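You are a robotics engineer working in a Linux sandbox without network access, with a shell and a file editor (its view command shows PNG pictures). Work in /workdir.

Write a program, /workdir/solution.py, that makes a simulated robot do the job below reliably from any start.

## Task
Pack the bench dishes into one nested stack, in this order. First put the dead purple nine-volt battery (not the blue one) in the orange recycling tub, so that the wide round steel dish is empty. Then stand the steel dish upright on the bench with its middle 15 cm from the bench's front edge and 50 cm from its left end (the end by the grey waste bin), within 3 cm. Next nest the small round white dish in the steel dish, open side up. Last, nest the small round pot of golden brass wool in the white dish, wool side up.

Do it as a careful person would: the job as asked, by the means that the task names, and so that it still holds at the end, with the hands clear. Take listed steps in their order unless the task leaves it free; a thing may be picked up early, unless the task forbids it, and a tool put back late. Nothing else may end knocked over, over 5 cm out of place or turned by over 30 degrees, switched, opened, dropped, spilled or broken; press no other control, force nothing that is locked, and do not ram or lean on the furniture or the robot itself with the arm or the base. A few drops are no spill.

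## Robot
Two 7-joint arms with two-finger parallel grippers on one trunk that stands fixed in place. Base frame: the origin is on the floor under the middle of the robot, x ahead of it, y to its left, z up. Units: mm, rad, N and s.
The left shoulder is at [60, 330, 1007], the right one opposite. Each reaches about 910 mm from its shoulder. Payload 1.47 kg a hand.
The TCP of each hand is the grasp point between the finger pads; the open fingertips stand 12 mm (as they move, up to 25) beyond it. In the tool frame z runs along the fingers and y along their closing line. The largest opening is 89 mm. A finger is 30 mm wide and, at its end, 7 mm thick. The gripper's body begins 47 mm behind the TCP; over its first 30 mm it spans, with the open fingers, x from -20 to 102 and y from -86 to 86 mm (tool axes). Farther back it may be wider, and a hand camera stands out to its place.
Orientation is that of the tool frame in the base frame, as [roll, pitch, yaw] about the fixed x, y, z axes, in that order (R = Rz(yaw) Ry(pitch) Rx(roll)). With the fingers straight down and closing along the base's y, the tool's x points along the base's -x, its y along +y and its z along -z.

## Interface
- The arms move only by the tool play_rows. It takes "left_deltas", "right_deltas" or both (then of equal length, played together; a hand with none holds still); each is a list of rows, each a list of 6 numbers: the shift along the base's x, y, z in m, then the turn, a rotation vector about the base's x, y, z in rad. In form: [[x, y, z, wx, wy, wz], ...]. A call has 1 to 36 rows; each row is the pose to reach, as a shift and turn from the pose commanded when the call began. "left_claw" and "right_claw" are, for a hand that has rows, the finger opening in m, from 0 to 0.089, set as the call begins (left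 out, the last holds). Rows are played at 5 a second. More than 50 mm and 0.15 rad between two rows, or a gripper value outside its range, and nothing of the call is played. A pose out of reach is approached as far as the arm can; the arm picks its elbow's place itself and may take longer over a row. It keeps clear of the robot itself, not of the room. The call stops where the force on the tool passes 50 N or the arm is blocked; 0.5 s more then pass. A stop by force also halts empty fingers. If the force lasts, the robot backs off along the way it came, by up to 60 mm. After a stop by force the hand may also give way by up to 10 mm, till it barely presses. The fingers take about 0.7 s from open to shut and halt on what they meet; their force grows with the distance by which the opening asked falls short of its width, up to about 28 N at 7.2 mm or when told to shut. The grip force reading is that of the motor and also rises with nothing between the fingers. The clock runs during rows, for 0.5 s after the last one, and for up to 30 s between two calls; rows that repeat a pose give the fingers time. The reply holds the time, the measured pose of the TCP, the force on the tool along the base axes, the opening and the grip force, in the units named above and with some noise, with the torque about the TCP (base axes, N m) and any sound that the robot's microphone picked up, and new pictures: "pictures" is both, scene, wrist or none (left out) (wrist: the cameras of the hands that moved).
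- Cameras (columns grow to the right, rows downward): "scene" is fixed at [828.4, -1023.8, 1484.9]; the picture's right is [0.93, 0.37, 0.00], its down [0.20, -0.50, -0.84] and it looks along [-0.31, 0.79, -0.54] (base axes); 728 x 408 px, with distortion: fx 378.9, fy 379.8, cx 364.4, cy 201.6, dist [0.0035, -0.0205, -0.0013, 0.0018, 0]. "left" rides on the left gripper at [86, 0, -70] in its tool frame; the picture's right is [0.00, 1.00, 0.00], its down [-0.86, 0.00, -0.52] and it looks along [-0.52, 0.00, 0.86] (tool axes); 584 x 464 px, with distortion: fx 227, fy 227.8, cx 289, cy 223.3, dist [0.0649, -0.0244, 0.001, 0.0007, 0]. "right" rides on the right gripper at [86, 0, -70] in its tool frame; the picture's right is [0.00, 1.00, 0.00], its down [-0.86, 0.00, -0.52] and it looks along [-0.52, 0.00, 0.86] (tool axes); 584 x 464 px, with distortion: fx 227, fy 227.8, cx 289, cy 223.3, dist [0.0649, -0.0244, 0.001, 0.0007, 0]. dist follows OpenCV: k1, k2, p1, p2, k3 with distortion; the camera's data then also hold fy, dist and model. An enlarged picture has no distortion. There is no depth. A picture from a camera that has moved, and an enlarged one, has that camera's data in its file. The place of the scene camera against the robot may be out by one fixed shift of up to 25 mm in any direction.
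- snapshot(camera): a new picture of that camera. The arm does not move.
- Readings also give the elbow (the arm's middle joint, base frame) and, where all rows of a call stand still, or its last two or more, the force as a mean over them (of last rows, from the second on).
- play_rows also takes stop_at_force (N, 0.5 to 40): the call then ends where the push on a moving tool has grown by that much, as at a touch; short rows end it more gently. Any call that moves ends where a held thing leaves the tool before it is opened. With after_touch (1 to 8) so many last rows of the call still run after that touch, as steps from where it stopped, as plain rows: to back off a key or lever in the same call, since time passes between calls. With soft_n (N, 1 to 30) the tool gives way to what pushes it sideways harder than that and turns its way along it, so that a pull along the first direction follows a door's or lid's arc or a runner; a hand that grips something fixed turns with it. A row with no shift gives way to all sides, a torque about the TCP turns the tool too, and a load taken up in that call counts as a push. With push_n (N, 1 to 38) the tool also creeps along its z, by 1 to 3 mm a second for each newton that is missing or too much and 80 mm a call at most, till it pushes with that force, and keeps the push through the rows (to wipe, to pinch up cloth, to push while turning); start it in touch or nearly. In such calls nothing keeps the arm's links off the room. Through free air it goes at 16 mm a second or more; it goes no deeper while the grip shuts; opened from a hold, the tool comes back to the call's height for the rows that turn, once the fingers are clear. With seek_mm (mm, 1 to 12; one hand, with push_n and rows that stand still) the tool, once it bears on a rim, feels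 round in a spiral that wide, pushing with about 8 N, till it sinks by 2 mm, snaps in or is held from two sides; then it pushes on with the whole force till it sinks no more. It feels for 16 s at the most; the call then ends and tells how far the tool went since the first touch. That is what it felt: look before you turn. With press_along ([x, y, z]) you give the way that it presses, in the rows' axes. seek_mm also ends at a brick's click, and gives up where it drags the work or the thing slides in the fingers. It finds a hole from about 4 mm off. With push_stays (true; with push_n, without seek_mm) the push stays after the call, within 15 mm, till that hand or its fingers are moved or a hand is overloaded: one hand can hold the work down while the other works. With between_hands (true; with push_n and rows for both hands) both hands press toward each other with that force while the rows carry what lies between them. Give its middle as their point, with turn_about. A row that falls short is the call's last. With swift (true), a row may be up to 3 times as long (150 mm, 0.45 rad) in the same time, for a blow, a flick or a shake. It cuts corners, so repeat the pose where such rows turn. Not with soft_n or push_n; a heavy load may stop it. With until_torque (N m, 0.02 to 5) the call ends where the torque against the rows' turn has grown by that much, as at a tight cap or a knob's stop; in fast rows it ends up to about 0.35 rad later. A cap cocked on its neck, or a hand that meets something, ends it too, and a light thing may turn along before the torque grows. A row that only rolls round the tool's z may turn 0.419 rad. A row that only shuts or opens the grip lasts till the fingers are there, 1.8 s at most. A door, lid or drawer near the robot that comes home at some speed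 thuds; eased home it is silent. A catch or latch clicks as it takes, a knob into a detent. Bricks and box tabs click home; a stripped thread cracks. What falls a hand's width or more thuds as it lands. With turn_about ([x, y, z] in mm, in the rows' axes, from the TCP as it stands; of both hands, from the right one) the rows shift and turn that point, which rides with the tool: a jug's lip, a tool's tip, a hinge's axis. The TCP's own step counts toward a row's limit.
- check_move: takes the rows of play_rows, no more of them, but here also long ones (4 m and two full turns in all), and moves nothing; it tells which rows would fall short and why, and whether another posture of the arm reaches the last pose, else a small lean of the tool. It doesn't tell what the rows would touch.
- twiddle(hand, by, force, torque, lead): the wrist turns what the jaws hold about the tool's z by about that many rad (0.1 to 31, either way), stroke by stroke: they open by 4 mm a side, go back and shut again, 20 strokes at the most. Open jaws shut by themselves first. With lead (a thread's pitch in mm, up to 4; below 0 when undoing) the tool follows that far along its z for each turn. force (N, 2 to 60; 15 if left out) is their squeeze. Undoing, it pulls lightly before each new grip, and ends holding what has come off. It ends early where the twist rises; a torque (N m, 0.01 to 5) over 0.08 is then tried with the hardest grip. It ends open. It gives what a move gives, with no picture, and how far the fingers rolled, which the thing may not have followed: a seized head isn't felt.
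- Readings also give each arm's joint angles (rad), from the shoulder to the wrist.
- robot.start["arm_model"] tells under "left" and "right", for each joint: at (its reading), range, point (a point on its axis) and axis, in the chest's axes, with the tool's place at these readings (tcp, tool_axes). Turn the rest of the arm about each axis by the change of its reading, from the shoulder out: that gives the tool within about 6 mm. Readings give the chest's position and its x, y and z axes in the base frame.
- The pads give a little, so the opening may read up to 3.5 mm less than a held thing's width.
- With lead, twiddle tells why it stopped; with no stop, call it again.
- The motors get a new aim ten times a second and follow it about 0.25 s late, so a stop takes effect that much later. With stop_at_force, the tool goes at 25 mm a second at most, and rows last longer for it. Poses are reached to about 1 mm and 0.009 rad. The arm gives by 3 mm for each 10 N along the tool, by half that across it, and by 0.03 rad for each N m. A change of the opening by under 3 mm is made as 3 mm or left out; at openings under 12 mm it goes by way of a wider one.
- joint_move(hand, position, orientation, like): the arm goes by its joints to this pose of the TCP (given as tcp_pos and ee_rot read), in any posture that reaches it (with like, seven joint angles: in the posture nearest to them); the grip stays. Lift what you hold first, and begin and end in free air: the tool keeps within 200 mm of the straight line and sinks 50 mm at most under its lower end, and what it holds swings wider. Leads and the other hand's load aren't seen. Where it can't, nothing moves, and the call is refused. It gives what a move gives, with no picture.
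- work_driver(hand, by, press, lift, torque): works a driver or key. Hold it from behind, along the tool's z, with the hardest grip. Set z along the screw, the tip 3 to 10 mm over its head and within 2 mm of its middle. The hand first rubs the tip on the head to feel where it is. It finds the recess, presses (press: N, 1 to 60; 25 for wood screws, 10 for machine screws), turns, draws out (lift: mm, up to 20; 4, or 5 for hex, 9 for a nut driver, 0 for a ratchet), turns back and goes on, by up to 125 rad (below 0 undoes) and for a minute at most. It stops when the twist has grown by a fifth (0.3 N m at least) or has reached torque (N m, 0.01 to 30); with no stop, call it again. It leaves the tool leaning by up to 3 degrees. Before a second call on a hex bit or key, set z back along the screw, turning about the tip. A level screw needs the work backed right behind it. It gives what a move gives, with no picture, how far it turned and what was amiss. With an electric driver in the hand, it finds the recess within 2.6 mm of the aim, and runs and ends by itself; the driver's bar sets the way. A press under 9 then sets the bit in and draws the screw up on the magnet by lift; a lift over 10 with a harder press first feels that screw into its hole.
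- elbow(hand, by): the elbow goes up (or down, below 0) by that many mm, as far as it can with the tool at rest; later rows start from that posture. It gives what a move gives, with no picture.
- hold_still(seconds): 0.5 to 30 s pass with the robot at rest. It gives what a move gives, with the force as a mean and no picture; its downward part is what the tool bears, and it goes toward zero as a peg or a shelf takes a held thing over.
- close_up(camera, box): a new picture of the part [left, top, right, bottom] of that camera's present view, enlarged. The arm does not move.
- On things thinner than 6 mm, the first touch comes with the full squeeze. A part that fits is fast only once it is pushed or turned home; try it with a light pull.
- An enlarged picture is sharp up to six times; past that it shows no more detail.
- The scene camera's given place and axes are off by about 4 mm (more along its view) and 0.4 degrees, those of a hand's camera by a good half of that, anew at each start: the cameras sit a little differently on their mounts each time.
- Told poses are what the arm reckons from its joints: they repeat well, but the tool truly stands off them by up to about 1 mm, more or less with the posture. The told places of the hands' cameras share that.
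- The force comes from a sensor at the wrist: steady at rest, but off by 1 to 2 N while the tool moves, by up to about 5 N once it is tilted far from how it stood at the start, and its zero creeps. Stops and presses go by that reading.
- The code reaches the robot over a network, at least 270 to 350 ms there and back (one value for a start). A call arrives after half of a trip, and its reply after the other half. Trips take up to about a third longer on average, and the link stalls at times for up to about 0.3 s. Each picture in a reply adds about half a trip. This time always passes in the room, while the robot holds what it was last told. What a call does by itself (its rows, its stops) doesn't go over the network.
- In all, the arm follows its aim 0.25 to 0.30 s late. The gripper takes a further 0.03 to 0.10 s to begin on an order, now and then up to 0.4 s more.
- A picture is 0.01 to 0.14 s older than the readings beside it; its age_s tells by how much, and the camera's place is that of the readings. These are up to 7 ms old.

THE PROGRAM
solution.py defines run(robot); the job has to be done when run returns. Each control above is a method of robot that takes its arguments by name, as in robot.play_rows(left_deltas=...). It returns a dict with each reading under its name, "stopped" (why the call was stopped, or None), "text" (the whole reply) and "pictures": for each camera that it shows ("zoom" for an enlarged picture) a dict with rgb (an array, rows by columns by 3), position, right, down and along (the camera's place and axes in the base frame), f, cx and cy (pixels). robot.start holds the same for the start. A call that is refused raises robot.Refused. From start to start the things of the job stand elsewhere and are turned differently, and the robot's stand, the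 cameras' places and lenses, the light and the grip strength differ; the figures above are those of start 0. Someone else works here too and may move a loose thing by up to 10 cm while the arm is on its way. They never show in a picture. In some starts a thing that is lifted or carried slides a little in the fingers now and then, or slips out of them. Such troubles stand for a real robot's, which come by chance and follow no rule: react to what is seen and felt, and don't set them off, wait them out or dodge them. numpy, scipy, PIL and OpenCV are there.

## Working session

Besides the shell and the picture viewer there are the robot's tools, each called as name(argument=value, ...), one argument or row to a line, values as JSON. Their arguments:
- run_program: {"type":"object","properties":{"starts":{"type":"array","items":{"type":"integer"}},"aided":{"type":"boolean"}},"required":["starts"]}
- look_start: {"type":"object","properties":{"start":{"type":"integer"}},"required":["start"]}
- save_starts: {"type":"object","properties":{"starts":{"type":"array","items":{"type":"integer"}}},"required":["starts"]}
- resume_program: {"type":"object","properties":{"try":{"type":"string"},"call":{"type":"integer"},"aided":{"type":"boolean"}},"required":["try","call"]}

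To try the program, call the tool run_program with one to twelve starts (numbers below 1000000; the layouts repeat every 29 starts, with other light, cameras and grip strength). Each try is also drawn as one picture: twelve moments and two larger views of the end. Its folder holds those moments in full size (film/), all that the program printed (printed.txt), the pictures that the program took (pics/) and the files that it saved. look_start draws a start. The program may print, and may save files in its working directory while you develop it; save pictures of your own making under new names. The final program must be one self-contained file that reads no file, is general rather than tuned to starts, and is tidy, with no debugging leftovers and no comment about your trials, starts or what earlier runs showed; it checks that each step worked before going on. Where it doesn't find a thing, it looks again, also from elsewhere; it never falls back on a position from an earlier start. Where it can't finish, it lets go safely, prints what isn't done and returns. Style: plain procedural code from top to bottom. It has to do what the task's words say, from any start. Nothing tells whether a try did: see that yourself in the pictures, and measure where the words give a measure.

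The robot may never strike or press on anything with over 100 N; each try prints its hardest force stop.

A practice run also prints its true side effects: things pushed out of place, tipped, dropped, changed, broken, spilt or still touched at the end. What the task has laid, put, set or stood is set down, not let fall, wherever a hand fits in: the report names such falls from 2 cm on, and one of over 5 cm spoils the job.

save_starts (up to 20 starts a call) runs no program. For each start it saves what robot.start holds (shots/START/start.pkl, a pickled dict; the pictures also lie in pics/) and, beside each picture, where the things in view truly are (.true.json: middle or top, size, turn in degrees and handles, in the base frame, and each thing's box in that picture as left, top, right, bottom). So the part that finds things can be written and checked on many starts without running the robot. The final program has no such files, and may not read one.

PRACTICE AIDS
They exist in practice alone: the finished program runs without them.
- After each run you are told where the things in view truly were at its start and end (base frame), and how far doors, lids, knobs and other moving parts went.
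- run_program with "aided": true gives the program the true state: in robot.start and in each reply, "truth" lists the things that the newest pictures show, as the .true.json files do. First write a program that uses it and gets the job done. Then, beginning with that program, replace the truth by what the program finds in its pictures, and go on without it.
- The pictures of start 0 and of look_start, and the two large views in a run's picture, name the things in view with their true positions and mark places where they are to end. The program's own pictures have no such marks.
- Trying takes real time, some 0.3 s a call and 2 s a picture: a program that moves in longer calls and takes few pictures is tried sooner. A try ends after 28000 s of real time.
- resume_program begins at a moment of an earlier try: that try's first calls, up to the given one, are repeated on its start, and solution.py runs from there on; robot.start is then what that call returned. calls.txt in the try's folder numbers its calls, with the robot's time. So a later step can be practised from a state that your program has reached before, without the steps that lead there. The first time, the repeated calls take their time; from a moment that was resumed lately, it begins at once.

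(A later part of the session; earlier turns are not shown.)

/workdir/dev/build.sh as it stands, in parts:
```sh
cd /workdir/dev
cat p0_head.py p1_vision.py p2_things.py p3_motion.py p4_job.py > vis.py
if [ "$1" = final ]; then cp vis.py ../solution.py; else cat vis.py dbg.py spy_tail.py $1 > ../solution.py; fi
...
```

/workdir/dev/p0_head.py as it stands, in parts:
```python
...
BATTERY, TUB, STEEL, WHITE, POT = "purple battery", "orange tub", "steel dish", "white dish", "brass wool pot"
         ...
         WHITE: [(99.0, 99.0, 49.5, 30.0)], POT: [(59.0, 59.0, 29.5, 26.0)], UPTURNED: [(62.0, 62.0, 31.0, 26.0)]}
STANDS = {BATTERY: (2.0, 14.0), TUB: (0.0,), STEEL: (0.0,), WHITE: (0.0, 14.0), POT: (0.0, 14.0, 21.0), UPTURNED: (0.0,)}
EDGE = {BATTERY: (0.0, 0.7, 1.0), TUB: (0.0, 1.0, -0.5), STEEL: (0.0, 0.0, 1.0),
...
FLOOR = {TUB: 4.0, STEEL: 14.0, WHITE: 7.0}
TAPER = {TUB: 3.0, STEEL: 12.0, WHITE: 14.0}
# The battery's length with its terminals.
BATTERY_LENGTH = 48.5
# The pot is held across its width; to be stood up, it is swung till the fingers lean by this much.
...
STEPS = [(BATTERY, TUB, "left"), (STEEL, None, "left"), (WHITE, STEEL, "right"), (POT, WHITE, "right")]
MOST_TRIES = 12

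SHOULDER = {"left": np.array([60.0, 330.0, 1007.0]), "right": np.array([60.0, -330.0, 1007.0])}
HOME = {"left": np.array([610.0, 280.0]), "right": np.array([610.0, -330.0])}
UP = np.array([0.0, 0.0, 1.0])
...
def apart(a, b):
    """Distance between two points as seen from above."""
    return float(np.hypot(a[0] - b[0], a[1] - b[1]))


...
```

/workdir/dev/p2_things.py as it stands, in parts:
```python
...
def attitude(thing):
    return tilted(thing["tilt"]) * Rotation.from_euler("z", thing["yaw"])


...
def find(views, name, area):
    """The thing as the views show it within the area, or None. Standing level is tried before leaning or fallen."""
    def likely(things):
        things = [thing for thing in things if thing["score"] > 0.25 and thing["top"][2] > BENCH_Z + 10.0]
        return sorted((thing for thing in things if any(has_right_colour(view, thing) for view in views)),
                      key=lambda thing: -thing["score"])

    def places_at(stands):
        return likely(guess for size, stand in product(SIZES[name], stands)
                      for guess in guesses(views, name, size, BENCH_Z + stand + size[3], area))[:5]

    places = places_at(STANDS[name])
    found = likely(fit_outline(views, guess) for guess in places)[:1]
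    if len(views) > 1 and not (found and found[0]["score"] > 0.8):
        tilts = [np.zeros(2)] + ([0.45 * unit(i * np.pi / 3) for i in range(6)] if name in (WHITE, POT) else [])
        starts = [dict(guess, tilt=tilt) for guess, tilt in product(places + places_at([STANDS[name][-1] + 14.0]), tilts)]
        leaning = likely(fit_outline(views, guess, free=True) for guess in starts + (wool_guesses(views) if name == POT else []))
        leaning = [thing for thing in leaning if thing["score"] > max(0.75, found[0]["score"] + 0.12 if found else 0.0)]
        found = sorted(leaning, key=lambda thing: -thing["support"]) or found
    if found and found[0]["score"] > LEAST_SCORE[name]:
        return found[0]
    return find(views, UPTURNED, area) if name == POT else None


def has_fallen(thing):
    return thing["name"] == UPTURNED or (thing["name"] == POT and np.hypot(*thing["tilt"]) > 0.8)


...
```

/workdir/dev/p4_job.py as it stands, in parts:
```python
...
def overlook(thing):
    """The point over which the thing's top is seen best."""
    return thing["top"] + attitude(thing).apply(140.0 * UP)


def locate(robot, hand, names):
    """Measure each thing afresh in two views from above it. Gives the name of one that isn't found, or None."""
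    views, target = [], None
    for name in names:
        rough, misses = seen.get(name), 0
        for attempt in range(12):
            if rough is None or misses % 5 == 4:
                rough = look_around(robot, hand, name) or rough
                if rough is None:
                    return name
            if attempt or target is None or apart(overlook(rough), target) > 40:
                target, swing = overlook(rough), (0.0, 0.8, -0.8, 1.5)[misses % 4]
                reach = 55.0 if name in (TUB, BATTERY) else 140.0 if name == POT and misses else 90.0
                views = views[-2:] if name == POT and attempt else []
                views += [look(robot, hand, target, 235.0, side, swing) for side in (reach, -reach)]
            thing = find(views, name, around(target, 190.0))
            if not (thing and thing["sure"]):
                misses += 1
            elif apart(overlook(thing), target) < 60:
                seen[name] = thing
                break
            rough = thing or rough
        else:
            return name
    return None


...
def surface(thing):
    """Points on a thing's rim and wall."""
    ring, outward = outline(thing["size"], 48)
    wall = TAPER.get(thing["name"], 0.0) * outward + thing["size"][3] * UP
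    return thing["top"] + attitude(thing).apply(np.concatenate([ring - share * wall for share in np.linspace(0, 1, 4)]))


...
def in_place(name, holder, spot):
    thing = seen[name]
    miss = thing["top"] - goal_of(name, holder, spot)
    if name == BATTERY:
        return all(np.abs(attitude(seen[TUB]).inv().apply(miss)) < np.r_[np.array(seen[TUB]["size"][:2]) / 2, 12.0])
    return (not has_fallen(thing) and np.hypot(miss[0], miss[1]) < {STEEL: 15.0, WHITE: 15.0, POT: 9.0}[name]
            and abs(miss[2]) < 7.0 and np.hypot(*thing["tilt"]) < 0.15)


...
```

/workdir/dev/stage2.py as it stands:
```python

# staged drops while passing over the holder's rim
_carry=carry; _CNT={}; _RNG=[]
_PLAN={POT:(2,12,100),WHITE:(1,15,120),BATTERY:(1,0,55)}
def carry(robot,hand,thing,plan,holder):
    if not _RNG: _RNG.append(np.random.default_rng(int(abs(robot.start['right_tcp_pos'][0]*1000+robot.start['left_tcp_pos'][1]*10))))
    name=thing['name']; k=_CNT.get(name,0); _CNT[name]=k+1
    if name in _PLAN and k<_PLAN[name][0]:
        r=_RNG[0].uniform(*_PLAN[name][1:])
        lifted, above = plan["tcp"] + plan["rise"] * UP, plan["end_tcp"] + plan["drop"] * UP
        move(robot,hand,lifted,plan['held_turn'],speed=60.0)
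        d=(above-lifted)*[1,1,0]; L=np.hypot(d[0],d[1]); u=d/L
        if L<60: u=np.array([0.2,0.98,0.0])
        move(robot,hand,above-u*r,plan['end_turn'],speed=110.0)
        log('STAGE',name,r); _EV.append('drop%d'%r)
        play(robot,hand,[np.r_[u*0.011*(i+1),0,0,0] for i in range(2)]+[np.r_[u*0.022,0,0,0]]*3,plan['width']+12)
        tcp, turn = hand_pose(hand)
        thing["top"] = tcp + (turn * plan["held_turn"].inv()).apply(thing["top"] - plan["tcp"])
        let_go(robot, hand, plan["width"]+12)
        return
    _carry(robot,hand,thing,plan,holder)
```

View /tmp/b.png

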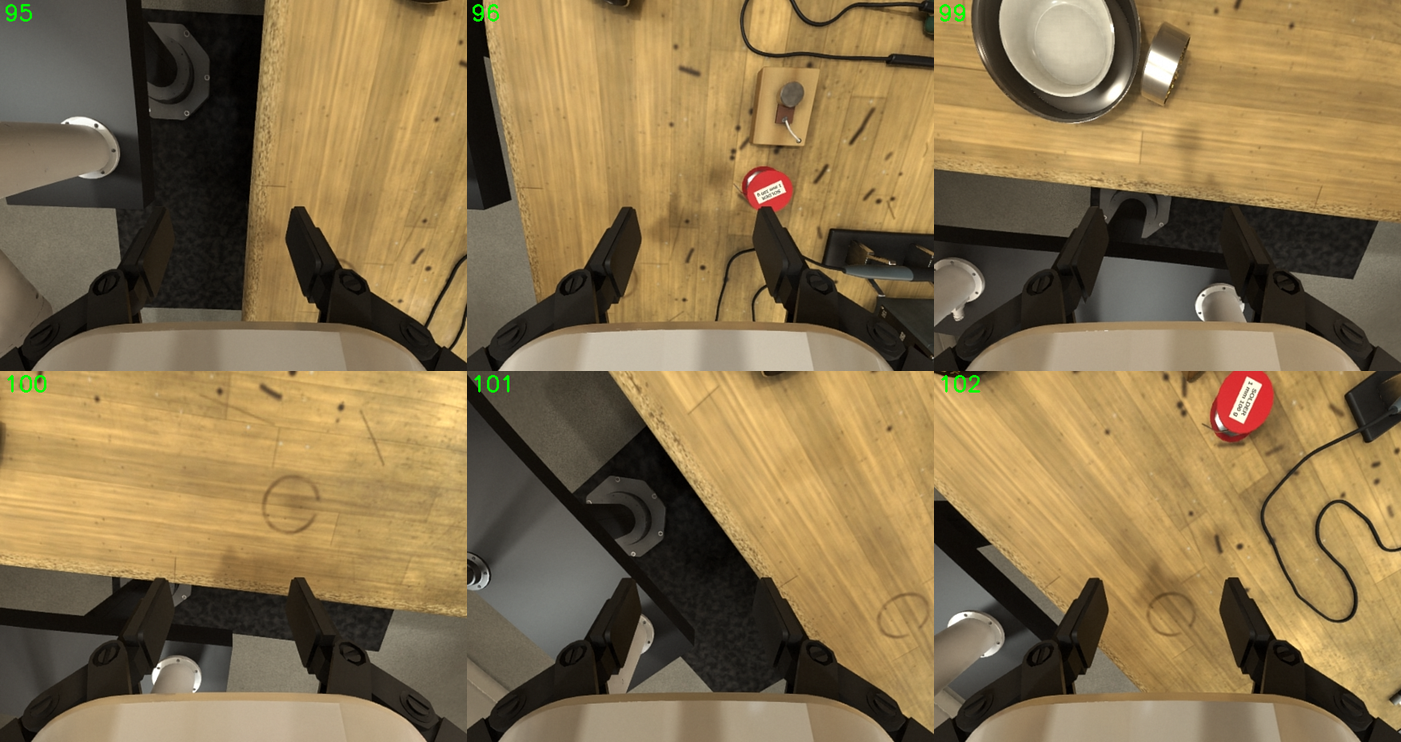

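View /tmp/a.png

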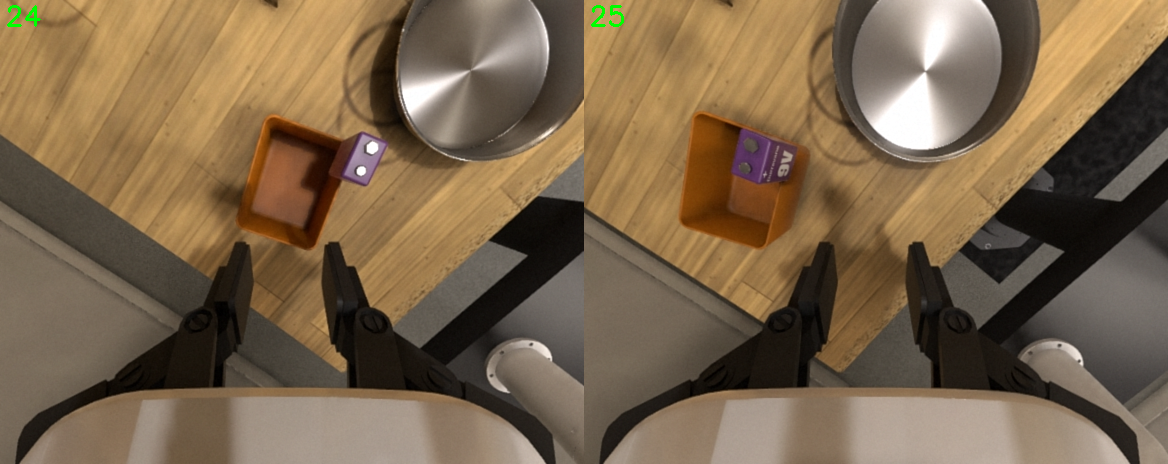

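```bash
cd /workdir/dev && python3 - <<'E'
s=open('p4_job.py').read()
s=s.replace('''                reach = 55.0 if name in (TUB, BATTERY) else 140.0 if name == POT and misses else 90.0
''','''                reach = 55.0 if name in (TUB, BATTERY) or has_fallen(rough) else 140.0 if name == POT and misses else 90.0
''')
s=s.replace('''            elif apart(overlook(thing), target) < 60:
''','''            elif apart(overlook(thing), target) < 60 or (has_fallen(thing) and thing["score"] > 0.9):
''')
s=s.replace('attitude(thing).apply(140.0 * UP)','attitude(thing).apply(120.0 * UP)')
s=s.replace('''    return thing["top"] + attitude(thing).apply(np.concatenate([ring - share * wall for share in np.linspace(0, 1, 4)]))
''','''    rings = [ring - share * wall for share in np.linspace(0, 1, 4)] + [ring - RIM_WIDTH * outward]
    return thing["top"] + attitude(thing).apply(np.concatenate(rings))
''')
s=s.replace('{STEEL: 15.0, WHITE: 15.0, POT: 9.0}[name]','LEEWAY[name]')
open('p4_job.py','w').write(s)
s=open('p0_head.py').read()
s=s.replace('STANDS = {BATTERY: (2.0, 14.0), TUB','STANDS = {BATTERY: (2.0, 14.0, 60.0), TUB')
s=s.replace('''TAPER = {TUB: 3.0, STEEL: 12.0, WHITE: 14.0}
''','''TAPER = {TUB: 3.0, STEEL: 12.0, WHITE: 14.0}
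RIM_WIDTH = 4.0
''')
s=s.replace('''MOST_TRIES = 12
''','''MOST_TRIES = 12
# How far from its goal a dish that stands level may be: the steel one from its spot, the others on their holder's floor.
LEEWAY = {STEEL: 15.0, WHITE: 26.0, POT: 12.0}
''')
open('p0_head.py','w').write(s)
s=open('p2_things.py').read()
s=s.replace('places_at([STANDS[name][-1] + 14.0])','places_at([32.0])')
open('p2_things.py','w').write(s)
E
sh build.sh stage2.py; cat t_fallen.py; cat t_pairs.py
```

```text
from t_find import *
def pairs(run):
    T={}; prev=None
    for r in recs(f'/workdir/runs/{run}/rec_*.pkl'):
        T.update({k:t for k,t in r['T'].items() if 'centre' in t})
        hs=[h for h in ('left','right') if h in r['pictures']]
        if hs!=['right']: prev=None; continue
        h=hs[0]; p=r['pictures'][h]['position']
        if min(abs(p[2]-1135),abs(p[2]-1200))>3: prev=None; continue
        if prev is not None and 100<V.apart(p,prev['pictures'][h]['position'])<290:
            V.camera_fix[h]=r['fix'][h]
            yield [prev,r],h,[V.make_view(prev,h),V.make_view(r,h)],dict(T); prev=None
        else: prev=r
if __name__=='__main__':
  for run in sys.argv[2:]:
    for rs,h,vs,T in pairs(run):
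        mid=(vs[0]['position']+vs[1]['position'])/2
        t=T['pot']; c=np.array(t['centre']); d=V.apart(c,mid)
        if sys.argv[1]=='fallen' and t['tilt']<20 and c[2]<950: continue
        area=V.around(mid,190) if mid[2]<1150 else V.WORK_AREA
        t0=time.time()
        f=V.find(vs,V.POT,area)
        how='find'
        t0=time.time()-t0
        if f is None:
            if sys.argv[1]=='fallen': print(run,rs[1]['file'][-7:-4],'none d%d'%d,t['tilt'],'%.1fs'%t0)
            continue
        m=f['top']-V.attitude(f).apply(V.UP)*13; e=V.apart(m,c); te=np.degrees(np.hypot(*f['tilt']))
        if sys.argv[1]=='fallen' or e>4 or f['name']!=V.POT or te>8: print(run,rs[1]['file'][-7:-4],how,f['name'],'d%d e%.1f dz%.1f tilt %d/%d dir %d s%.2f sure%d %.1fs'%(d,e,m[2]-c[2],te,t['tilt'],np.degrees(np.arctan2(f['tilt'][1],f['tilt'][0])),f['score'],f['sure'],t0))
from t_find import *
import re
def pairs(run):
    """consecutive stereo pairs in a run, with the truth of the moment"""
    T={}; prev=None
    for r in recs(f'/workdir/runs/{run}/rec_*.pkl'):
        T.update({k:t for k,t in r['T'].items() if 'centre' in t})
        hs=[h for h in ('left','right') if h in r['pictures']]
        if len(hs)!=1: prev=None; continue
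        h=hs[0]; p=r['pictures'][h]['position']
        if abs(p[2]-1135)>3: prev=None; continue
        if prev is not None and prev[1]==h and 100<V.apart(p,prev[0]['pictures'][h]['position'])<190:
            V.camera_fix[h]=r['fix'][h]
            yield [prev[0],r],h,[V.make_view(prev[0],h),V.make_view(r,h)],dict(T); prev=None
        else: prev=(r,h)
if __name__=='__main__':
  names=[n for n in K if K[n] in sys.argv[1].split(',')]
  for run in sys.argv[2:]:
    for rs,h,vs,T in pairs(run):
        mid=(vs[0]['position']+vs[1]['position'])/2
        for n in names:
            t=T[K[n]]; c=np.array(t['centre']); d=V.apart(c,mid)
            if h=='left' and n in (V.WHITE,V.POT) and d>190 and V.apart(mid,T['steel']['centre'])>80: continue
            if h=='right' and n in (V.BATTERY,V.TUB): continue
            t0=time.time(); f=V.find(vs,n,V.around(mid,190)); t0=time.time()-t0
            if f is None:
                if d<110: print(run,rs[1]['file'][-7:-4],K[n],'MISSED d%d'%d,c,t['tilt'])
                continue
            m=f['top']-V.attitude(f).apply(V.UP)*(f['size'][3]/2); e=V.apart(m,c); te=np.degrees(np.hypot(*f['tilt']))
            if e>4 or (t['tilt']>3 and n!=V.BATTERY) or te>3 or f['score']<.75: print(run,rs[1]['file'][-7:-4],K[n],'d%d e%.1f dz%.1f tilt %d/%d s%.2f h%d %.1fs'%(d,e,m[2]-c[2],te,t['tilt'],f['score'],f['size'][3],t0))
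```

```bash
cd /workdir/dev && nproc && (python3 t_pairs.py battery 016_start62 016_start59 016_start67 016_start68 > /tmp/o1.txt 2>&1 & python3 t_pairs.py white 016_start70 016_start68 016_start69 016_start63 > /tmp/o2.txt 2>&1 & python3 t_fallen.py fallen 016_start59 016_start68 016_start69 015_start60 015_start61 > /tmp/o3.txt 2>&1 & python3 t_fallen.py all 011_start33 011_start34 011_start35 011_start36 > /tmp/o4.txt 2>&1 ; wait); tail -n 40 /tmp/o[1-4].txt
```

```text
2
==> /tmp/o1.txt <==
016_start59 011 battery d199 e5.6 dz-14.2 tilt 0/0 s0.66 h44 2.8s
016_start59 029 battery d201 e6.2 dz10.0 tilt 0/90 s1.00 h26 0.8s
016_start67 013 battery d227 e10.2 dz6.4 tilt 0/0 s0.90 h44 1.0s
016_start67 018 battery d224 e56.4 dz55.1 tilt 0/90 s0.60 h44 1.1s
016_start67 025 battery d224 e58.3 dz55.1 tilt 0/90 s0.58 h44 1.1s
016_start67 033 battery d226 e63.8 dz80.0 tilt 0/90 s0.92 h44 1.0s
016_start68 016 battery d95 e3.3 dz1.6 tilt 0/90 s0.70 h17 1.5s
016_start68 021 battery d96 e3.4 dz1.7 tilt 0/90 s0.73 h17 1.5s
016_start68 027 battery d0 e1.1 dz-2.3 tilt 0/90 s0.64 h17 1.7s
016_start68 029 battery d200 e44.0 dz64.1 tilt 0/90 s0.77 h44 1.1s

==> /tmp/o2.txt <==
016_start70 036 white MISSED d97 [ 523. -128.  938.] 45
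016_start70 038 white MISSED d38 [ 523. -128.  938.] 45
016_start70 040 white MISSED d38 [ 523. -128.  938.] 45
016_start70 042 white MISSED d38 [ 523. -128.  938.] 45
016_start70 044 white d38 e1.0 dz0.7 tilt 44/45 s0.96 h30 2.4s
016_start70 048 white d112 e1.4 dz0.0 tilt 44/45 s1.00 h30 1.6s
016_start70 051 white MISSED d96 [ 523. -128.  938.] 45
016_start70 053 white d110 e1.5 dz0.1 tilt 44/45 s1.00 h30 1.6s
016_start70 056 white MISSED d98 [ 523. -128.  938.] 45
016_start70 058 white d111 e1.6 dz0.5 tilt 44/45 s1.00 h30 1.6s
016_start70 061 white MISSED d97 [ 523. -128.  938.] 45
016_start70 063 white d111 e1.5 dz0.1 tilt 44/45 s1.00 h30 1.6s
016_start68 058 white MISSED d63 [597. -79. 930.] 0
016_start68 060 white d167 e15.5 dz17.7 tilt 19/0 s0.88 h30 2.4s
016_start69 030 white MISSED d100 [503. -69. 938.] 47
016_start69 032 white MISSED d48 [503. -69. 938.] 47
016_start69 034 white MISSED d49 [503. -69. 938.] 47
016_start69 036 white MISSED d48 [503. -69. 938.] 47
016_start69 038 white MISSED d45 [503. -69. 938.] 47
016_start69 042 white d113 e0.6 dz0.5 tilt 46/47 s1.00 h30 1.7s

==> /tmp/o3.txt <==
016_start59 052 find brass wool pot d94 e2.8 dz-8.3 tilt 54/54 dir -101 s0.82 sure0 3.3s
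016_start59 054 find brass wool pot d127 e1.3 dz0.8 tilt 54/54 dir -100 s0.90 sure0 5.4s
016_start68 056 none d163 180 2.2s
016_start68 058 find upturned pot d101 e0.8 dz-0.4 tilt 0/180 dir -177 s0.99 sure1 1.8s
016_start68 060 find upturned pot d1 e1.2 dz-0.7 tilt 0/180 dir -126 s0.99 sure1 3.5s
015_start61 038 find upturned pot d153 e2.1 dz-2.3 tilt 0/180 dir 161 s0.90 sure1 0.4s
015_start61 040 find upturned pot d104 e1.6 dz-0.9 tilt 0/180 dir -129 s0.90 sure1 0.2s
015_start61 042 find upturned pot d2 e0.8 dz-0.8 tilt 0/180 dir -108 s0.84 sure1 2.9s
015_start61 051 find upturned pot d147 e2.3 dz-0.7 tilt 0/180 dir -134 s0.85 sure1 0.2s
015_start61 053 none d73 180 0.3s
015_start61 055 none d72 180 0.3s
015_start61 057 find upturned pot d2 e1.0 dz-1.0 tilt 0/180 dir -65 s0.81 sure1 0.1s

==> /tmp/o4.txt <==
011_start33 027 find brass wool pot d302 e6.1 dz6.2 tilt 0/0 dir 106 s1.00 sure0 2.4s
011_start34 027 find brass wool pot d330 e4.6 dz4.8 tilt 0/0 dir 53 s0.96 sure0 2.6s
011_start35 027 find brass wool pot d325 e9.3 dz14.7 tilt 97/0 dir 93 s0.99 sure0 2.3s
```

run_program(
  starts=[62,64,67,70,71,72,73,74],
  aided=true,
)

```text
start 62: the program ran to its end; ended at 310 s after 102 calls; force stops 0; side effects: none; picture: runs/017_start62/film.png
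truly, at the start (base frame, mm): nine volt battery middle [590.0, 160.0, 938.0], turned -90.0 degrees; battery recycling tub middle [639.0, 325.0, 930.0], turned 112.0 degrees; parts dish middle [590.0, 160.0, 921.0], turned -90.0 degrees; bare bench front top [590.0, -120.0, 900.0], turned -90.0 degrees; oil dish middle [528.0, -181.0, 916.0], turned -84.0 degrees; brass wool pot middle [536.0, -483.0, 913.0], turned 113.0 degrees
truly, at the end (base frame, mm): battery recycling tub middle [639.0, 325.0, 930.0], turned 112.0 degrees; parts dish middle [597.0, -29.0, 921.0], turned -89.0 degrees; bare bench front top [590.0, -120.0, 900.0], turned -90.0 degrees; oil dish middle [587.0, -47.0, 930.0], turned -82.0 degrees; brass wool pot middle [588.0, -46.0, 934.0], turned 112.0 degrees; solder spool middle [770.0, -330.0, 917.0], turned -150.0 degrees; grimy bridge cover middle [775.0, 200.0, 908.0], turned -78.0 degrees; wiring block middle [780.0, -235.0, 916.0], turned -90.0 degrees; spare pickup middle [780.0, 100.0, 908.0], turned -82.0 degrees; nine volt battery middle [760.0, 35.0, 924.0], turned -90.0 degrees; black probe lead middle [805.0, -152.0, 903.0]; grimy knob middle [850.0, 170.0, 910.0], turned -90.0 degrees; iron cord middle [805.0, -529.0, 906.0]
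truly, parts that move: cleaner start button slides from 0 (shut) to 3 (open) mm: -0 at the start, -0 to -0 on the way, -0 at the end; heat dial turns from 0 (shut) to 240 (open) degrees: 0 at the start, 0 to 0 on the way, 0 at the end; soldering station switch turns from -22 (shut) to 22 (open) degrees: -22 at the start, -22 to -22 on the way, -22 at the end; ultrasonic cleaner lid turns from 0 (shut) to 98 (open) degrees: -0 at the start, -0 to -0 on the way, -0 at the end; meter dial turns from 0 (shut) to 100 (open) degrees: 0 at the start, 0 to 0 on the way, 0 at the end
Done: the battery is in the tub, and the three dishes stand nested on their spot.
pur- pur- pur+ drop50 pur+ ste+ whi- whi+ drop21 bra+ drop12 t=309 pics 60

start 64: the program ran to its end; ended at 226 s after 72 calls; force stops 0; side effects: none; picture: runs/017_start64/film.png
truly, at the start (base frame, mm): nine volt battery middle [590.0, 210.0, 938.0], turned -90.0 degrees; battery recycling tub middle [554.0, 361.0, 930.0], turned -12.0 degrees; parts dish middle [590.0, 210.0, 921.0], turned -90.0 degrees; bare bench front top [590.0, -70.0, 900.0], turned -90.0 degrees; oil dish middle [569.0, -137.0, 916.0], turned 110.0 degrees; brass wool pot middle [611.0, -460.0, 913.0], turned -2.0 degrees
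truly, at the end (base frame, mm): nine volt battery middle [566.0, 368.0, 930.0], turned -111.0 degrees; battery recycling tub middle [593.0, 362.0, 930.0], turned -24.0 degrees; parts dish middle [597.0, 21.0, 921.0], turned -89.0 degrees; bare bench front top [590.0, -70.0, 900.0], turned -90.0 degrees; oil dish middle [586.0, 2.0, 930.0], turned 117.0 degrees; brass wool pot middle [584.0, 2.0, 934.0], turned -18.0 degrees; grimy bridge cover middle [775.0, 250.0, 908.0], turned -78.0 degrees; solder spool middle [770.0, -280.0, 917.0], turned -150.0 degrees; spare pickup middle [780.0, 150.0, 908.0], turned -82.0 degrees; wiring block middle [780.0, -185.0, 916.0], turned -90.0 degrees; nine volt battery middle [760.0, 85.0, 924.0], turned -90.0 degrees; iron cord middle [805.0, -479.0, 906.0]; grimy knob middle [850.0, 220.0, 910.0], turned -90.0 degrees; rusty screw middle [860.0, 303.0, 903.0], turned -70.0 degrees; black probe lead middle [805.0, -102.0, 903.0]
truly, parts that move: cleaner start button slides from 0 (shut) to 3 (open) mm: -0 at the start, -0 to -0 on the way, -0 at the end; ultrasonic cleaner lid turns from 0 (shut) to 98 (open) degrees: -0 at the start, -0 to -0 on the way, -0 at the end; heat dial turns from 0 (shut) to 240 (open) degrees: 0 at the start, 0 to 0 on the way, 0 at the end; soldering station switch turns from -22 (shut) to 22 (open) degrees: -22 at the start, -22 to -22 on the way, -22 at the end; meter dial turns from 0 (shut) to 100 (open) degrees: 0 at the start, 0 to 0 on the way, 0 at the end
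Done: the battery is in the tub, and the three dishes stand nested on their spot.
pur+ drop28 ste+ whi+ drop18 bra+ drop31 t=226 pics 40

start 67: the program ran to its end; ended at 356 s after 118 calls; force stops 0; side effects: none; picture: runs/017_start67/film.png
truly, at the start (base frame, mm): nine volt battery middle [640.0, 210.0, 938.0], turned -90.0 degrees; battery recycling tub middle [686.0, 432.0, 930.0], turned -82.0 degrees; parts dish middle [640.0, 210.0, 921.0], turned -90.0 degrees; bare bench front top [640.0, -70.0, 900.0], turned -90.0 degrees; oil dish middle [573.0, -164.0, 916.0], turned -134.0 degrees; brass wool pot middle [572.0, -290.0, 913.0], turned -155.0 degrees
truly, at the end (base frame, mm): battery recycling tub middle [686.0, 432.0, 930.0], turned -82.0 degrees; parts dish middle [644.0, 19.0, 921.0], turned -89.0 degrees; bare bench front top [640.0, -70.0, 900.0], turned -90.0 degrees; oil dish middle [640.0, 17.0, 930.0], turned -130.0 degrees; brass wool pot middle [639.0, 17.0, 934.0], turned -151.0 degrees; grimy bridge cover middle [825.0, 250.0, 908.0], turned -78.0 degrees; solder spool middle [820.0, -280.0, 917.0], turned -150.0 degrees; spare pickup middle [830.0, 150.0, 908.0], turned -82.0 degrees; wiring block middle [830.0, -185.0, 916.0], turned -90.0 degrees; nine volt battery middle [810.0, 85.0, 924.0], turned -90.0 degrees; iron cord middle [855.0, -479.0, 906.0]; grimy knob middle [900.0, 220.0, 910.0], turned -90.0 degrees
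truly, parts that move: cleaner start button slides from 0 (shut) to 3 (open) mm: -0 at the start, -0 to -0 on the way, -0 at the end; heat dial turns from 0 (shut) to 240 (open) degrees: 0 at the start, 0 to 0 on the way, 0 at the end; soldering station switch turns from -22 (shut) to 22 (open) degrees: -22 at the start, -22 to -22 on the way, -22 at the end; ultrasonic cleaner lid turns from 0 (shut) to 98 (open) degrees: -0 at the start, -0 to -0 on the way, -0 at the end; meter dial turns from 0 (shut) to 100 (open) degrees: 0 at the start, 0 to 0 on the way, 0 at the end
Done: the battery is in the tub, and the three dishes stand nested on their spot.
pur+ drop6 ste+ whi+ drop68 whi+ bra+ drop89 bra+ drop49 bra+ t=356 pics 70

start 70: the program ran to its end; ended at 508 s after 168 calls; force stops 0; side effects: none; picture: runs/017_start70/film.png
truly, at the start (base frame, mm): nine volt battery middle [540.0, 160.0, 938.0], turned -90.0 degrees; battery recycling tub middle [645.0, 309.0, 930.0], turned -172.0 degrees; parts dish middle [540.0, 160.0, 921.0], turned -90.0 degrees; bare bench front top [540.0, -120.0, 900.0], turned -90.0 degrees; oil dish middle [499.0, -186.0, 916.0], turned 99.0 degrees; brass wool pot middle [515.0, -499.0, 913.0], turned 146.0 degrees; nine volt battery middle [710.0, 35.0, 924.0], turned -90.0 degrees; grimy bridge cover middle [725.0, 200.0, 908.0], turned -78.0 degrees; spare pickup middle [730.0, 100.0, 908.0], turned -82.0 degrees
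truly, at the end (base frame, mm): nine volt battery middle [645.0, 309.0, 928.0], turned -91.0 degrees; battery recycling tub middle [645.0, 309.0, 930.0], turned -172.0 degrees; parts dish middle [548.0, -30.0, 921.0], turned -90.0 degrees; bare bench front top [540.0, -120.0, 900.0], turned -90.0 degrees; oil dish middle [544.0, -32.0, 930.0], turned 100.0 degrees; brass wool pot middle [544.0, -32.0, 934.0], turned -173.0 degrees; solder spool middle [720.0, -330.0, 917.0], turned -150.0 degrees; grimy bridge cover middle [725.0, 200.0, 908.0], turned -78.0 degrees; wiring block middle [730.0, -235.0, 916.0], turned -90.0 degrees; spare pickup middle [730.0, 100.0, 908.0], turned -82.0 degrees; grimy knob middle [800.0, 170.0, 910.0], turned -90.0 degrees; black probe lead middle [755.0, -152.0, 903.0]; nine volt battery middle [710.0, 35.0, 924.0], turned -90.0 degrees; iron cord middle [755.0, -529.0, 906.0]; soldering iron middle [919.0, -418.0, 943.0], turned -90.0 degrees; red probe lead middle [753.0, -56.0, 903.0]
truly, parts that move: cleaner start button slides from 0 (shut) to 3 (open) mm: -0 at the start, -0 to -0 on the way, -0 at the end; ultrasonic cleaner lid turns from 0 (shut) to 98 (open) degrees: -0 at the start, -0 to -0 on the way, -0 at the end; heat dial turns from 0 (shut) to 240 (open) degrees: 0 at the start, 0 to 0 on the way, 0 at the end; soldering station switch turns from -22 (shut) to 22 (open) degrees: -22 at the start, -22 to -22 on the way, -22 at the end; meter dial turns from 0 (shut) to 100 (open) degrees: 0 at the start, 0 to 0 on the way, 0 at the end
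Done: the battery is in the tub, and the three dishes stand nested on their spot.
pur- pur+ drop39 pur+ ste+ whi- whi+ drop82 whi+ bra+ drop33 bra+ drop67 upt+ upt+ bra+ t=507 pics 94

start 71: the program ran to its end; ended at 342 s after 114 calls; force stops 0; side effects: none; picture: runs/017_start71/film.png
truly, at the start (base frame, mm): nine volt battery middle [590.0, 160.0, 938.0], turned -90.0 degrees; battery recycling tub middle [707.0, 306.0, 930.0], turned 52.0 degrees; parts dish middle [590.0, 160.0, 921.0], turned -90.0 degrees; bare bench front top [590.0, -120.0, 900.0], turned -90.0 degrees; oil dish middle [526.0, -188.0, 916.0], turned 59.0 degrees; brass wool pot middle [477.0, -414.0, 913.0], turned 58.0 degrees
truly, at the end (base frame, mm): battery recycling tub middle [694.0, 306.0, 930.0], turned 49.0 degrees; parts dish middle [598.0, -29.0, 921.0], turned -90.0 degrees; bare bench front top [590.0, -120.0, 900.0], turned -90.0 degrees; oil dish middle [585.0, -48.0, 930.0], turned 65.0 degrees; brass wool pot middle [586.0, -47.0, 934.0], turned -158.0 degrees; solder spool middle [770.0, -330.0, 917.0], turned -150.0 degrees; grimy bridge cover middle [775.0, 200.0, 908.0], turned -78.0 degrees; wiring block middle [780.0, -235.0, 916.0], turned -90.0 degrees; spare pickup middle [780.0, 100.0, 908.0], turned -82.0 degrees; rusty screw middle [851.0, 265.0, 903.0], turned -90.0 degrees; black probe lead middle [805.0, -152.0, 903.0]; nine volt battery middle [760.0, 35.0, 924.0], turned -90.0 degrees; rusty screw middle [860.0, 253.0, 903.0], turned -70.0 degrees; grimy knob middle [850.0, 170.0, 910.0], turned -90.0 degrees; iron cord middle [805.0, -529.0, 906.0]
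truly, parts that move: cleaner start button slides from 0 (shut) to 3 (open) mm: -0 at the start, -0 to -0 on the way, -0 at the end; heat dial turns from 0 (shut) to 240 (open) degrees: 0 at the start, 0 to 0 on the way, 0 at the end; soldering station switch turns from -22 (shut) to 22 (open) degrees: -22 at the start, -22 to -22 on the way, -22 at the end; ultrasonic cleaner lid turns from 0 (shut) to 98 (open) degrees: -0 at the start, -0 to -0 on the way, -0 at the end
Done: the battery is in the tub, and the three dishes stand nested on their spot.
pur+ drop36 ste+ whi+ drop43 bra+ drop45 upt+ bra+ drop94 bra+ t=341 pics 58

start 72: the program ran to its end; ended at 527 s after 172 calls; force stops 0; side effects: none; picture: runs/017_start72/film.png
truly, at the start (base frame, mm): nine volt battery middle [640.0, 210.0, 938.0], turned -90.0 degrees; battery recycling tub middle [604.0, 470.0, 930.0], turned 175.0 degrees; parts dish middle [640.0, 210.0, 921.0], turned -90.0 degrees; bare bench front top [640.0, -70.0, 900.0], turned -90.0 degrees; oil dish middle [618.0, -134.0, 916.0], turned 171.0 degrees; brass wool pot middle [717.0, -463.0, 913.0], turned 157.0 degrees
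truly, at the end (base frame, mm): nine volt battery middle [633.0, 461.0, 913.0], turned 66.0 degrees; battery recycling tub middle [621.0, 468.0, 930.0], turned 169.0 degrees; parts dish middle [645.0, 20.0, 921.0], turned -90.0 degrees; bare bench front top [640.0, -70.0, 900.0], turned -90.0 degrees; oil dish middle [644.0, 16.0, 930.0], turned -175.0 degrees; brass wool pot middle [643.0, 15.0, 934.0], turned -142.0 degrees; grimy bridge cover middle [825.0, 250.0, 908.0], turned -78.0 degrees; solder spool middle [820.0, -280.0, 917.0], turned -150.0 degrees; spare pickup middle [830.0, 150.0, 908.0], turned -82.0 degrees; wiring block middle [830.0, -185.0, 916.0], turned -90.0 degrees; nine volt battery middle [810.0, 85.0, 924.0], turned -90.0 degrees; iron cord middle [855.0, -479.0, 906.0]; rusty screw middle [901.0, 315.0, 903.0], turned -90.0 degrees; grimy knob middle [900.0, 220.0, 910.0], turned -90.0 degrees
truly, parts that move: cleaner start button slides from 0 (shut) to 3 (open) mm: -0 at the start, -0 to -0 on the way, -0 at the end; heat dial turns from 0 (shut) to 240 (open) degrees: 0 at the start, 0 to 0 on the way, 0 at the end; soldering station switch turns from -22 (shut) to 22 (open) degrees: -22 at the start, -22 to -22 on the way, -22 at the end; meter dial turns from 0 (shut) to 100 (open) degrees: 0 at the start, 0 to 0 on the way, 0 at the end
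Done: the battery is in the tub, and the three dishes stand nested on their spot.
pur+ drop30 ste+ whi+ drop46 whi+ bra+ drop36 bra+ drop98 bra+ bra+ bra+ bra+ bra+ t=527 pics 96

start 73: the program ran to its end; ended at 621 s after 193 calls; force stops 0; side effects: none; picture: runs/017_start73/film.png
truly, at the start (base frame, mm): nine volt battery middle [540.0, 160.0, 938.0], turned -90.0 degrees; battery recycling tub middle [519.0, 396.0, 930.0], turned 41.0 degrees; parts dish middle [540.0, 160.0, 921.0], turned -90.0 degrees; bare bench front top [540.0, -120.0, 900.0], turned -90.0 degrees; oil dish middle [492.0, -205.0, 916.0], turned 53.0 degrees; brass wool pot middle [621.0, -524.0, 913.0], turned 24.0 degrees
truly, at the end (base frame, mm): nine volt battery middle [520.0, 394.0, 913.0], turned 20.0 degrees; battery recycling tub middle [519.0, 396.0, 930.0], turned 41.0 degrees; parts dish middle [547.0, -27.0, 921.0], turned -90.0 degrees; bare bench front top [540.0, -120.0, 900.0], turned -90.0 degrees; oil dish middle [545.0, -26.0, 930.0], turned 54.0 degrees; brass wool pot middle [544.0, -26.0, 934.0], turned 96.0 degrees; solder spool middle [720.0, -330.0, 917.0], turned -150.0 degrees; grimy bridge cover middle [725.0, 200.0, 908.0], turned -78.0 degrees; wiring block middle [730.0, -235.0, 916.0], turned -90.0 degrees; rusty screw middle [801.0, 265.0, 903.0], turned -90.0 degrees; spare pickup middle [730.0, 100.0, 908.0], turned -82.0 degrees; rusty screw middle [810.0, 253.0, 903.0], turned -70.0 degrees; grimy knob middle [800.0, 170.0, 910.0], turned -90.0 degrees; black probe lead middle [755.0, -152.0, 903.0]; nine volt battery middle [710.0, 35.0, 924.0], turned -90.0 degrees; iron cord middle [755.0, -529.0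, 906.0]
truly, parts that move: cleaner start button slides from 0 (shut) to 3 (open) mm: -0 at the start, -0 to -0 on the way, -0 at the end; ultrasonic cleaner lid turns from 0 (shut) to 98 (open) degrees: -0 at the start, -0 to -0 on the way, -0 at the end; heat dial turns from 0 (shut) to 240 (open) degrees: 0 at the start, 0 to 0 on the way, 0 at the end; soldering station switch turns from -22 (shut) to 22 (open) degrees: -22 at the start, -22 to -22 on the way, -22 at the end; meter dial turns from 0 (shut) to 100 (open) degrees: 0 at the start, 0 to 0 on the way, 0 at the end
Done: the battery is in the tub, and the three dishes stand nested on their spot.
pur+ drop53 pur+ ste+ whi+ drop84 whi- whi- whi- whi- whi- whi- whi+ bra+ drop61 bra+ drop70 upt+ bra+ t=620 pics 117

start 74: the program ran to its end; ended at 251 s after 82 calls; force stops 0; side effects: none; picture: runs/017_start74/film.png
truly, at the start (base frame, mm): nine volt battery middle [590.0, 160.0, 938.0], turned -90.0 degrees; battery recycling tub middle [671.0, 336.0, 930.0], turned 67.0 degrees; parts dish middle [590.0, 160.0, 921.0], turned -90.0 degrees; bare bench front top [590.0, -120.0, 900.0], turned -90.0 degrees; oil dish middle [544.0, -316.0, 916.0], turned 74.0 degrees; brass wool pot middle [587.0, -536.0, 913.0], turned 153.0 degrees
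truly, at the end (base frame, mm): nine volt battery middle [657.0, 307.0, 917.0], turned 113.0 degrees; battery recycling tub middle [664.0, 327.0, 930.0], turned 61.0 degrees; parts dish middle [593.0, -30.0, 921.0], turned -90.0 degrees; bare bench front top [590.0, -120.0, 900.0], turned -90.0 degrees; oil dish middle [590.0, -32.0, 930.0], turned 53.0 degrees; brass wool pot middle [593.0, -30.0, 934.0], turned 142.0 degrees; solder spool middle [770.0, -330.0, 917.0], turned -150.0 degrees; grimy bridge cover middle [775.0, 200.0, 908.0], turned -78.0 degrees; wiring block middle [780.0, -235.0, 916.0], turned -90.0 degrees; spare pickup middle [780.0, 100.0, 908.0], turned -82.0 degrees; rusty screw middle [851.0, 265.0, 903.0], turned -90.0 degrees; black probe lead middle [805.0, -152.0, 903.0]; nine volt battery middle [760.0, 35.0, 924.0], turned -90.0 degrees; rusty screw middle [860.0, 253.0, 903.0], turned -70.0 degrees; grimy knob middle [850.0, 170.0, 910.0], turned -90.0 degrees; iron cord middle [805.0, -529.0, 906.0]
truly, parts that move: cleaner start button slides from 0 (shut) to 3 (open) mm: -0 at the start, -0 to -0 on the way, -0 at the end; heat dial turns from 0 (shut) to 240 (open) degrees: 0 at the start, 0 to 0 on the way, 0 at the end; soldering station switch turns from -22 (shut) to 22 (open) degrees: -22 at the start, -22 to -22 on the way, -22 at the end
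Done: the battery is in the tub, and the three dishes stand nested on their spot.
pur+ drop40 ste+ whi+ drop108 whi+ bra+ drop17 t=250 pics 45
```

```bash
cd /workdir && for s in 62 70; do echo == $s; grep -v "^t[0-9]" runs/017_start$s/log.txt | cut -c1-210 | awk '/STAGE purple/{exit} NR>8'; done; echo; grep -B8 -m3 "pick_up False" runs/017_start70/log.txt | tail -20 | cut -c1-200
```

```text
== 62
  ## find ('purple battery', 4, 'purple battery top [590.1 160.6 957.7] yaw 89 tilt [0. 0.] h44 s0.94')
  ## find_stack_spot [594.5117479  -28.84409762]
  ## calibrate (True, array([ 1.36,  0.08,  4.9 , -0.08, -0.24, -0.13]))
  ## find ('white dish', 4, 'white dish top [ 528.1 -181.4  930. ] yaw -12 tilt [ 0. -0.] h30 s1.00')
  ## find ('brass wool pot', 4, 'brass wool pot top [ 535.  -483.2  926. ] yaw -7 tilt [ 0. -0.] h26 s0.98')
  ## find ('orange tub', 2, 'orange tub top [639.1 324.7 960.2] yaw 111 tilt [-0. -0.] h60 s0.88')
  ## find ('purple battery', 2, 'purple battery top [590.  159.5 957.9] yaw 89 tilt [0. 0.] h44 s1.00')
  ## plan_carry {'tcp': [590.0, 159.5, 960.7], 'turn': [-0.0, -0.0, -0.0], 'held_turn': [-0.0, -0.0, -0.0], 'width': 26.0, 'opening': 48.0, 'release': 31.0, 'cost': 0.8, 'rise': 72.3, 'drop': 82.0, 'end_tcp': [
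  ## stands_there (np.False_, 'purple battery top [589.5 159.8 957.9] yaw 86 tilt [ 0. -0.] h44 s0.33', array([590. , 159.5, 957.9]))
  ## pick_up False
  ## find ('orange tub', 2, 'orange tub top [639.4 324.7 960.2] yaw 111 tilt [-0. -0.] h60 s0.90')
  ## find ('purple battery', 2, 'purple battery top [590.  159.2 957.8] yaw 89 tilt [0. 0.] h44 s1.00')
  ## plan_carry {'tcp': [590.0, 159.2, 960.6], 'turn': [-0.01, -0.0, -0.0], 'held_turn': [-0.01, -0.0, -0.0], 'width': 26.0, 'opening': 48.0, 'release': 31.0, 'cost': 1.2, 'rise': 72.4, 'drop': 82.0, 'end_tcp':
  ## stands_there (np.False_, 'purple battery top [589.9 159.6 957.8] yaw 89 tilt [ 0. -0.] h44 s0.38', array([590. , 159.2, 957.8]))
  ## pick_up False
  ## find ('orange tub', 2, 'orange tub top [639.2 324.5 960.2] yaw 111 tilt [-0. -0.] h60 s0.86')
  ## find ('purple battery', 2, 'purple battery top [589.9 159.5 957.8] yaw 89 tilt [-0.  0.] h44 s1.00')
  ## plan_carry {'tcp': [589.9, 159.5, 960.8], 'turn': [-1.58, 0.0, -0.0], 'held_turn': [-1.58, 0.0, -0.0], 'width': 17.0, 'opening': 39.0, 'release': 22.0, 'cost': 1.5, 'rise': 72.4, 'drop': 82.0, 'end_tcp': [
  ## stands_there (True, 'purple battery top [590.2 159.1 957.8] yaw 89 tilt [-0. -0.] h44 s0.86', array([589.9, 159.5, 957.8]))
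        true nine volt battery [590.0, 160.0, 938.0] -90.0 0
  ## pick_up True
        true nine volt battery [590.0, 160.0, 1010.0] -90.0 0
        true nine volt battery [625.0, 277.0, 1010.0] 15.0 0
== 70
  ## find ('purple battery', 4, 'purple battery top [540.  160.9 958.1] yaw 89 tilt [0. 0.] h44 s0.95')
  ## find_stack_spot [545.45290936 -29.84085259]
  ## calibrate (True, array([ 1.06,  0.32, -2.87,  0.02,  0.1 , -0.96]))
  ## find ('brass wool pot', 4, 'brass wool pot top [ 513.  -499.5  926. ] yaw 7 tilt [0. 0.] h26 s0.96')
  ## find ('white dish', 4, 'white dish top [ 501.2 -186.3  930.1] yaw 12 tilt [ 0. -0.] h30 s1.00')
  ## find ('orange tub', 2, 'orange tub top [644.4 308.2 959.7] yaw 8 tilt [-0.  0.] h60 s0.86')
  ## find ('purple battery', 2, 'purple battery top [539.2 159.4 957.6] yaw 89 tilt [0. 0.] h44 s1.00')
  ## plan_carry {'tcp': [539.2, 159.4, 960.4], 'turn': [-0.01, -0.0, -0.0], 'held_turn': [-0.01, -0.0, -0.0], 'width': 26.0, 'opening': 48.0, 'release': 31.0, 'cost': 1.1, 'rise': 72.2, 'drop': 82.0, 'end_tcp':
  ## stands_there (np.False_, 'purple battery top [539.3 160.  957.6] yaw 89 tilt [0. 0.] h44 s0.39', array([539.2, 159.4, 957.6]))
  ## pick_up False
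  ## find ('orange tub', 2, 'orange tub top [644.3 308.4 959.7] yaw 8 tilt [-0.  0.] h60 s0.87')
  ## find ('purple battery', 2, 'purple battery top [539.1 159.5 957.7] yaw 89 tilt [0. 0.] h44 s1.00')
  ## plan_carry {'tcp': [539.1, 159.5, 960.7], 'turn': [-1.58, -0.0, -0.0], 'held_turn': [-1.58, -0.0, -0.0], 'width': 17.0, 'opening': 39.0, 'release': 22.0, 'cost': 1.2, 'rise': 72.0, 'drop': 82.0, 'end_tcp':
  ## stands_there (True, 'purple battery top [539.5 158.4 957.7] yaw 89 tilt [ 0. -0.] h44 s0.74', array([539.1, 159.5, 957.7]))
        true nine volt battery [540.0, 160.0, 938.0] -91.0 0
  ## pick_up True
        true nine volt battery [539.0, 160.0, 1010.0] -91.0 0
        true nine volt battery [555.0, 180.0, 938.0] -91.0 0

t62.2 left n5 at [580.2, 255.6, 1042.6] F [-0.2, -0.3, -0.4] w 88.7 g 0.0 j7 0.148  pic 11
  ## find ('orange tub', 2, 'orange tub top [644.4 308.2 959.7] yaw 8 tilt [-0.  0.] h60 s0.86')
t64.5 left n5 at [500.8, 233.6, 1042.8] F [0.0, -0.3, -0.3] w 88.7 g 0.0 j7 -0.094  pic 12
t66.6 left n5 at [462.8, 128.8, 1043.0] F [-0.2, -0.2, -0.3] w 88.7 g 0.1 j7 0.173  pic 13
  ## find ('purple battery', 2, 'purple battery top [539.2 159.4 957.6] yaw 89 tilt [0. 0.] h44 s1.00')
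  ## plan_carry {'tcp': [539.2, 159.4, 960.4], 'turn': [-0.01, -0.0, -0.0], 'held_turn': [-0.01, -0.0, -0.0], 'width': 26.0, 'opening': 48.0, 'release': 31.0, 'cost': 1.1, 'rise': 72.2, 'drop': 82.0, 
t70.0 left n7 at [539.7, 159.7, 996.3] F [0.0, -0.1, -0.2] w 48.5 g 0.0 j7 0.318  pic 14
  ## stands_there (np.False_, 'purple battery top [539.3 160.  957.6] yaw 89 tilt [0. 0.] h44 s0.39', array([539.2, 159.4, 957.6]))
  ## pick_up False
--
  ## find ('steel dish', 2, 'steel dish top [548.6 -31.5 941.4] yaw -10 tilt [0. 0.] h41 s0.85')
t191.5 right n6 at [414.3, -119.6, 1042.6] F [0.2, 0.1, 0.2] w 88.7 g 0.0 j7 0.389  pic 38
t194.0 right n7 at [471.2, -291.3, 1042.8] F [0.1, 0.3, -0.2] w 88.7 g 0.1 j7 -0.021  pic 39
  ## find ('white dish', 2, 'white dish top [ 498.9 -187.4  929.9] yaw 10 tilt [ 0. -0.] h30 s1.00')
  ## plan_carry {'tcp': [449.6, -203.4, 939.8], 'turn': [-1.26, 0.38, 0.12], 'held_turn': [-1.26, 0.38, 0.12], 'width': 7.0, 'opening': 34.0, 'release': 15.0, 'cost': 2.2, 'rise': 61.5, 'drop': 47.0, 
t198.4 right n15 at [427.5, -210.7, 995.0] F [0.1, 0.2, 0.3] w 33.6 g 0.0 j7 1.6  pic 40
        true oil dish [456.0, -150.0, 916.0] 98.0 0
  ## stands_there (False, 'white dish top [ 498.9 -187.4  929.9] yaw 10 tilt [ 0. -0.] h30 s0.00', array([ 498.9, -187.4,  929.9]))
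  ## pick_up False
```

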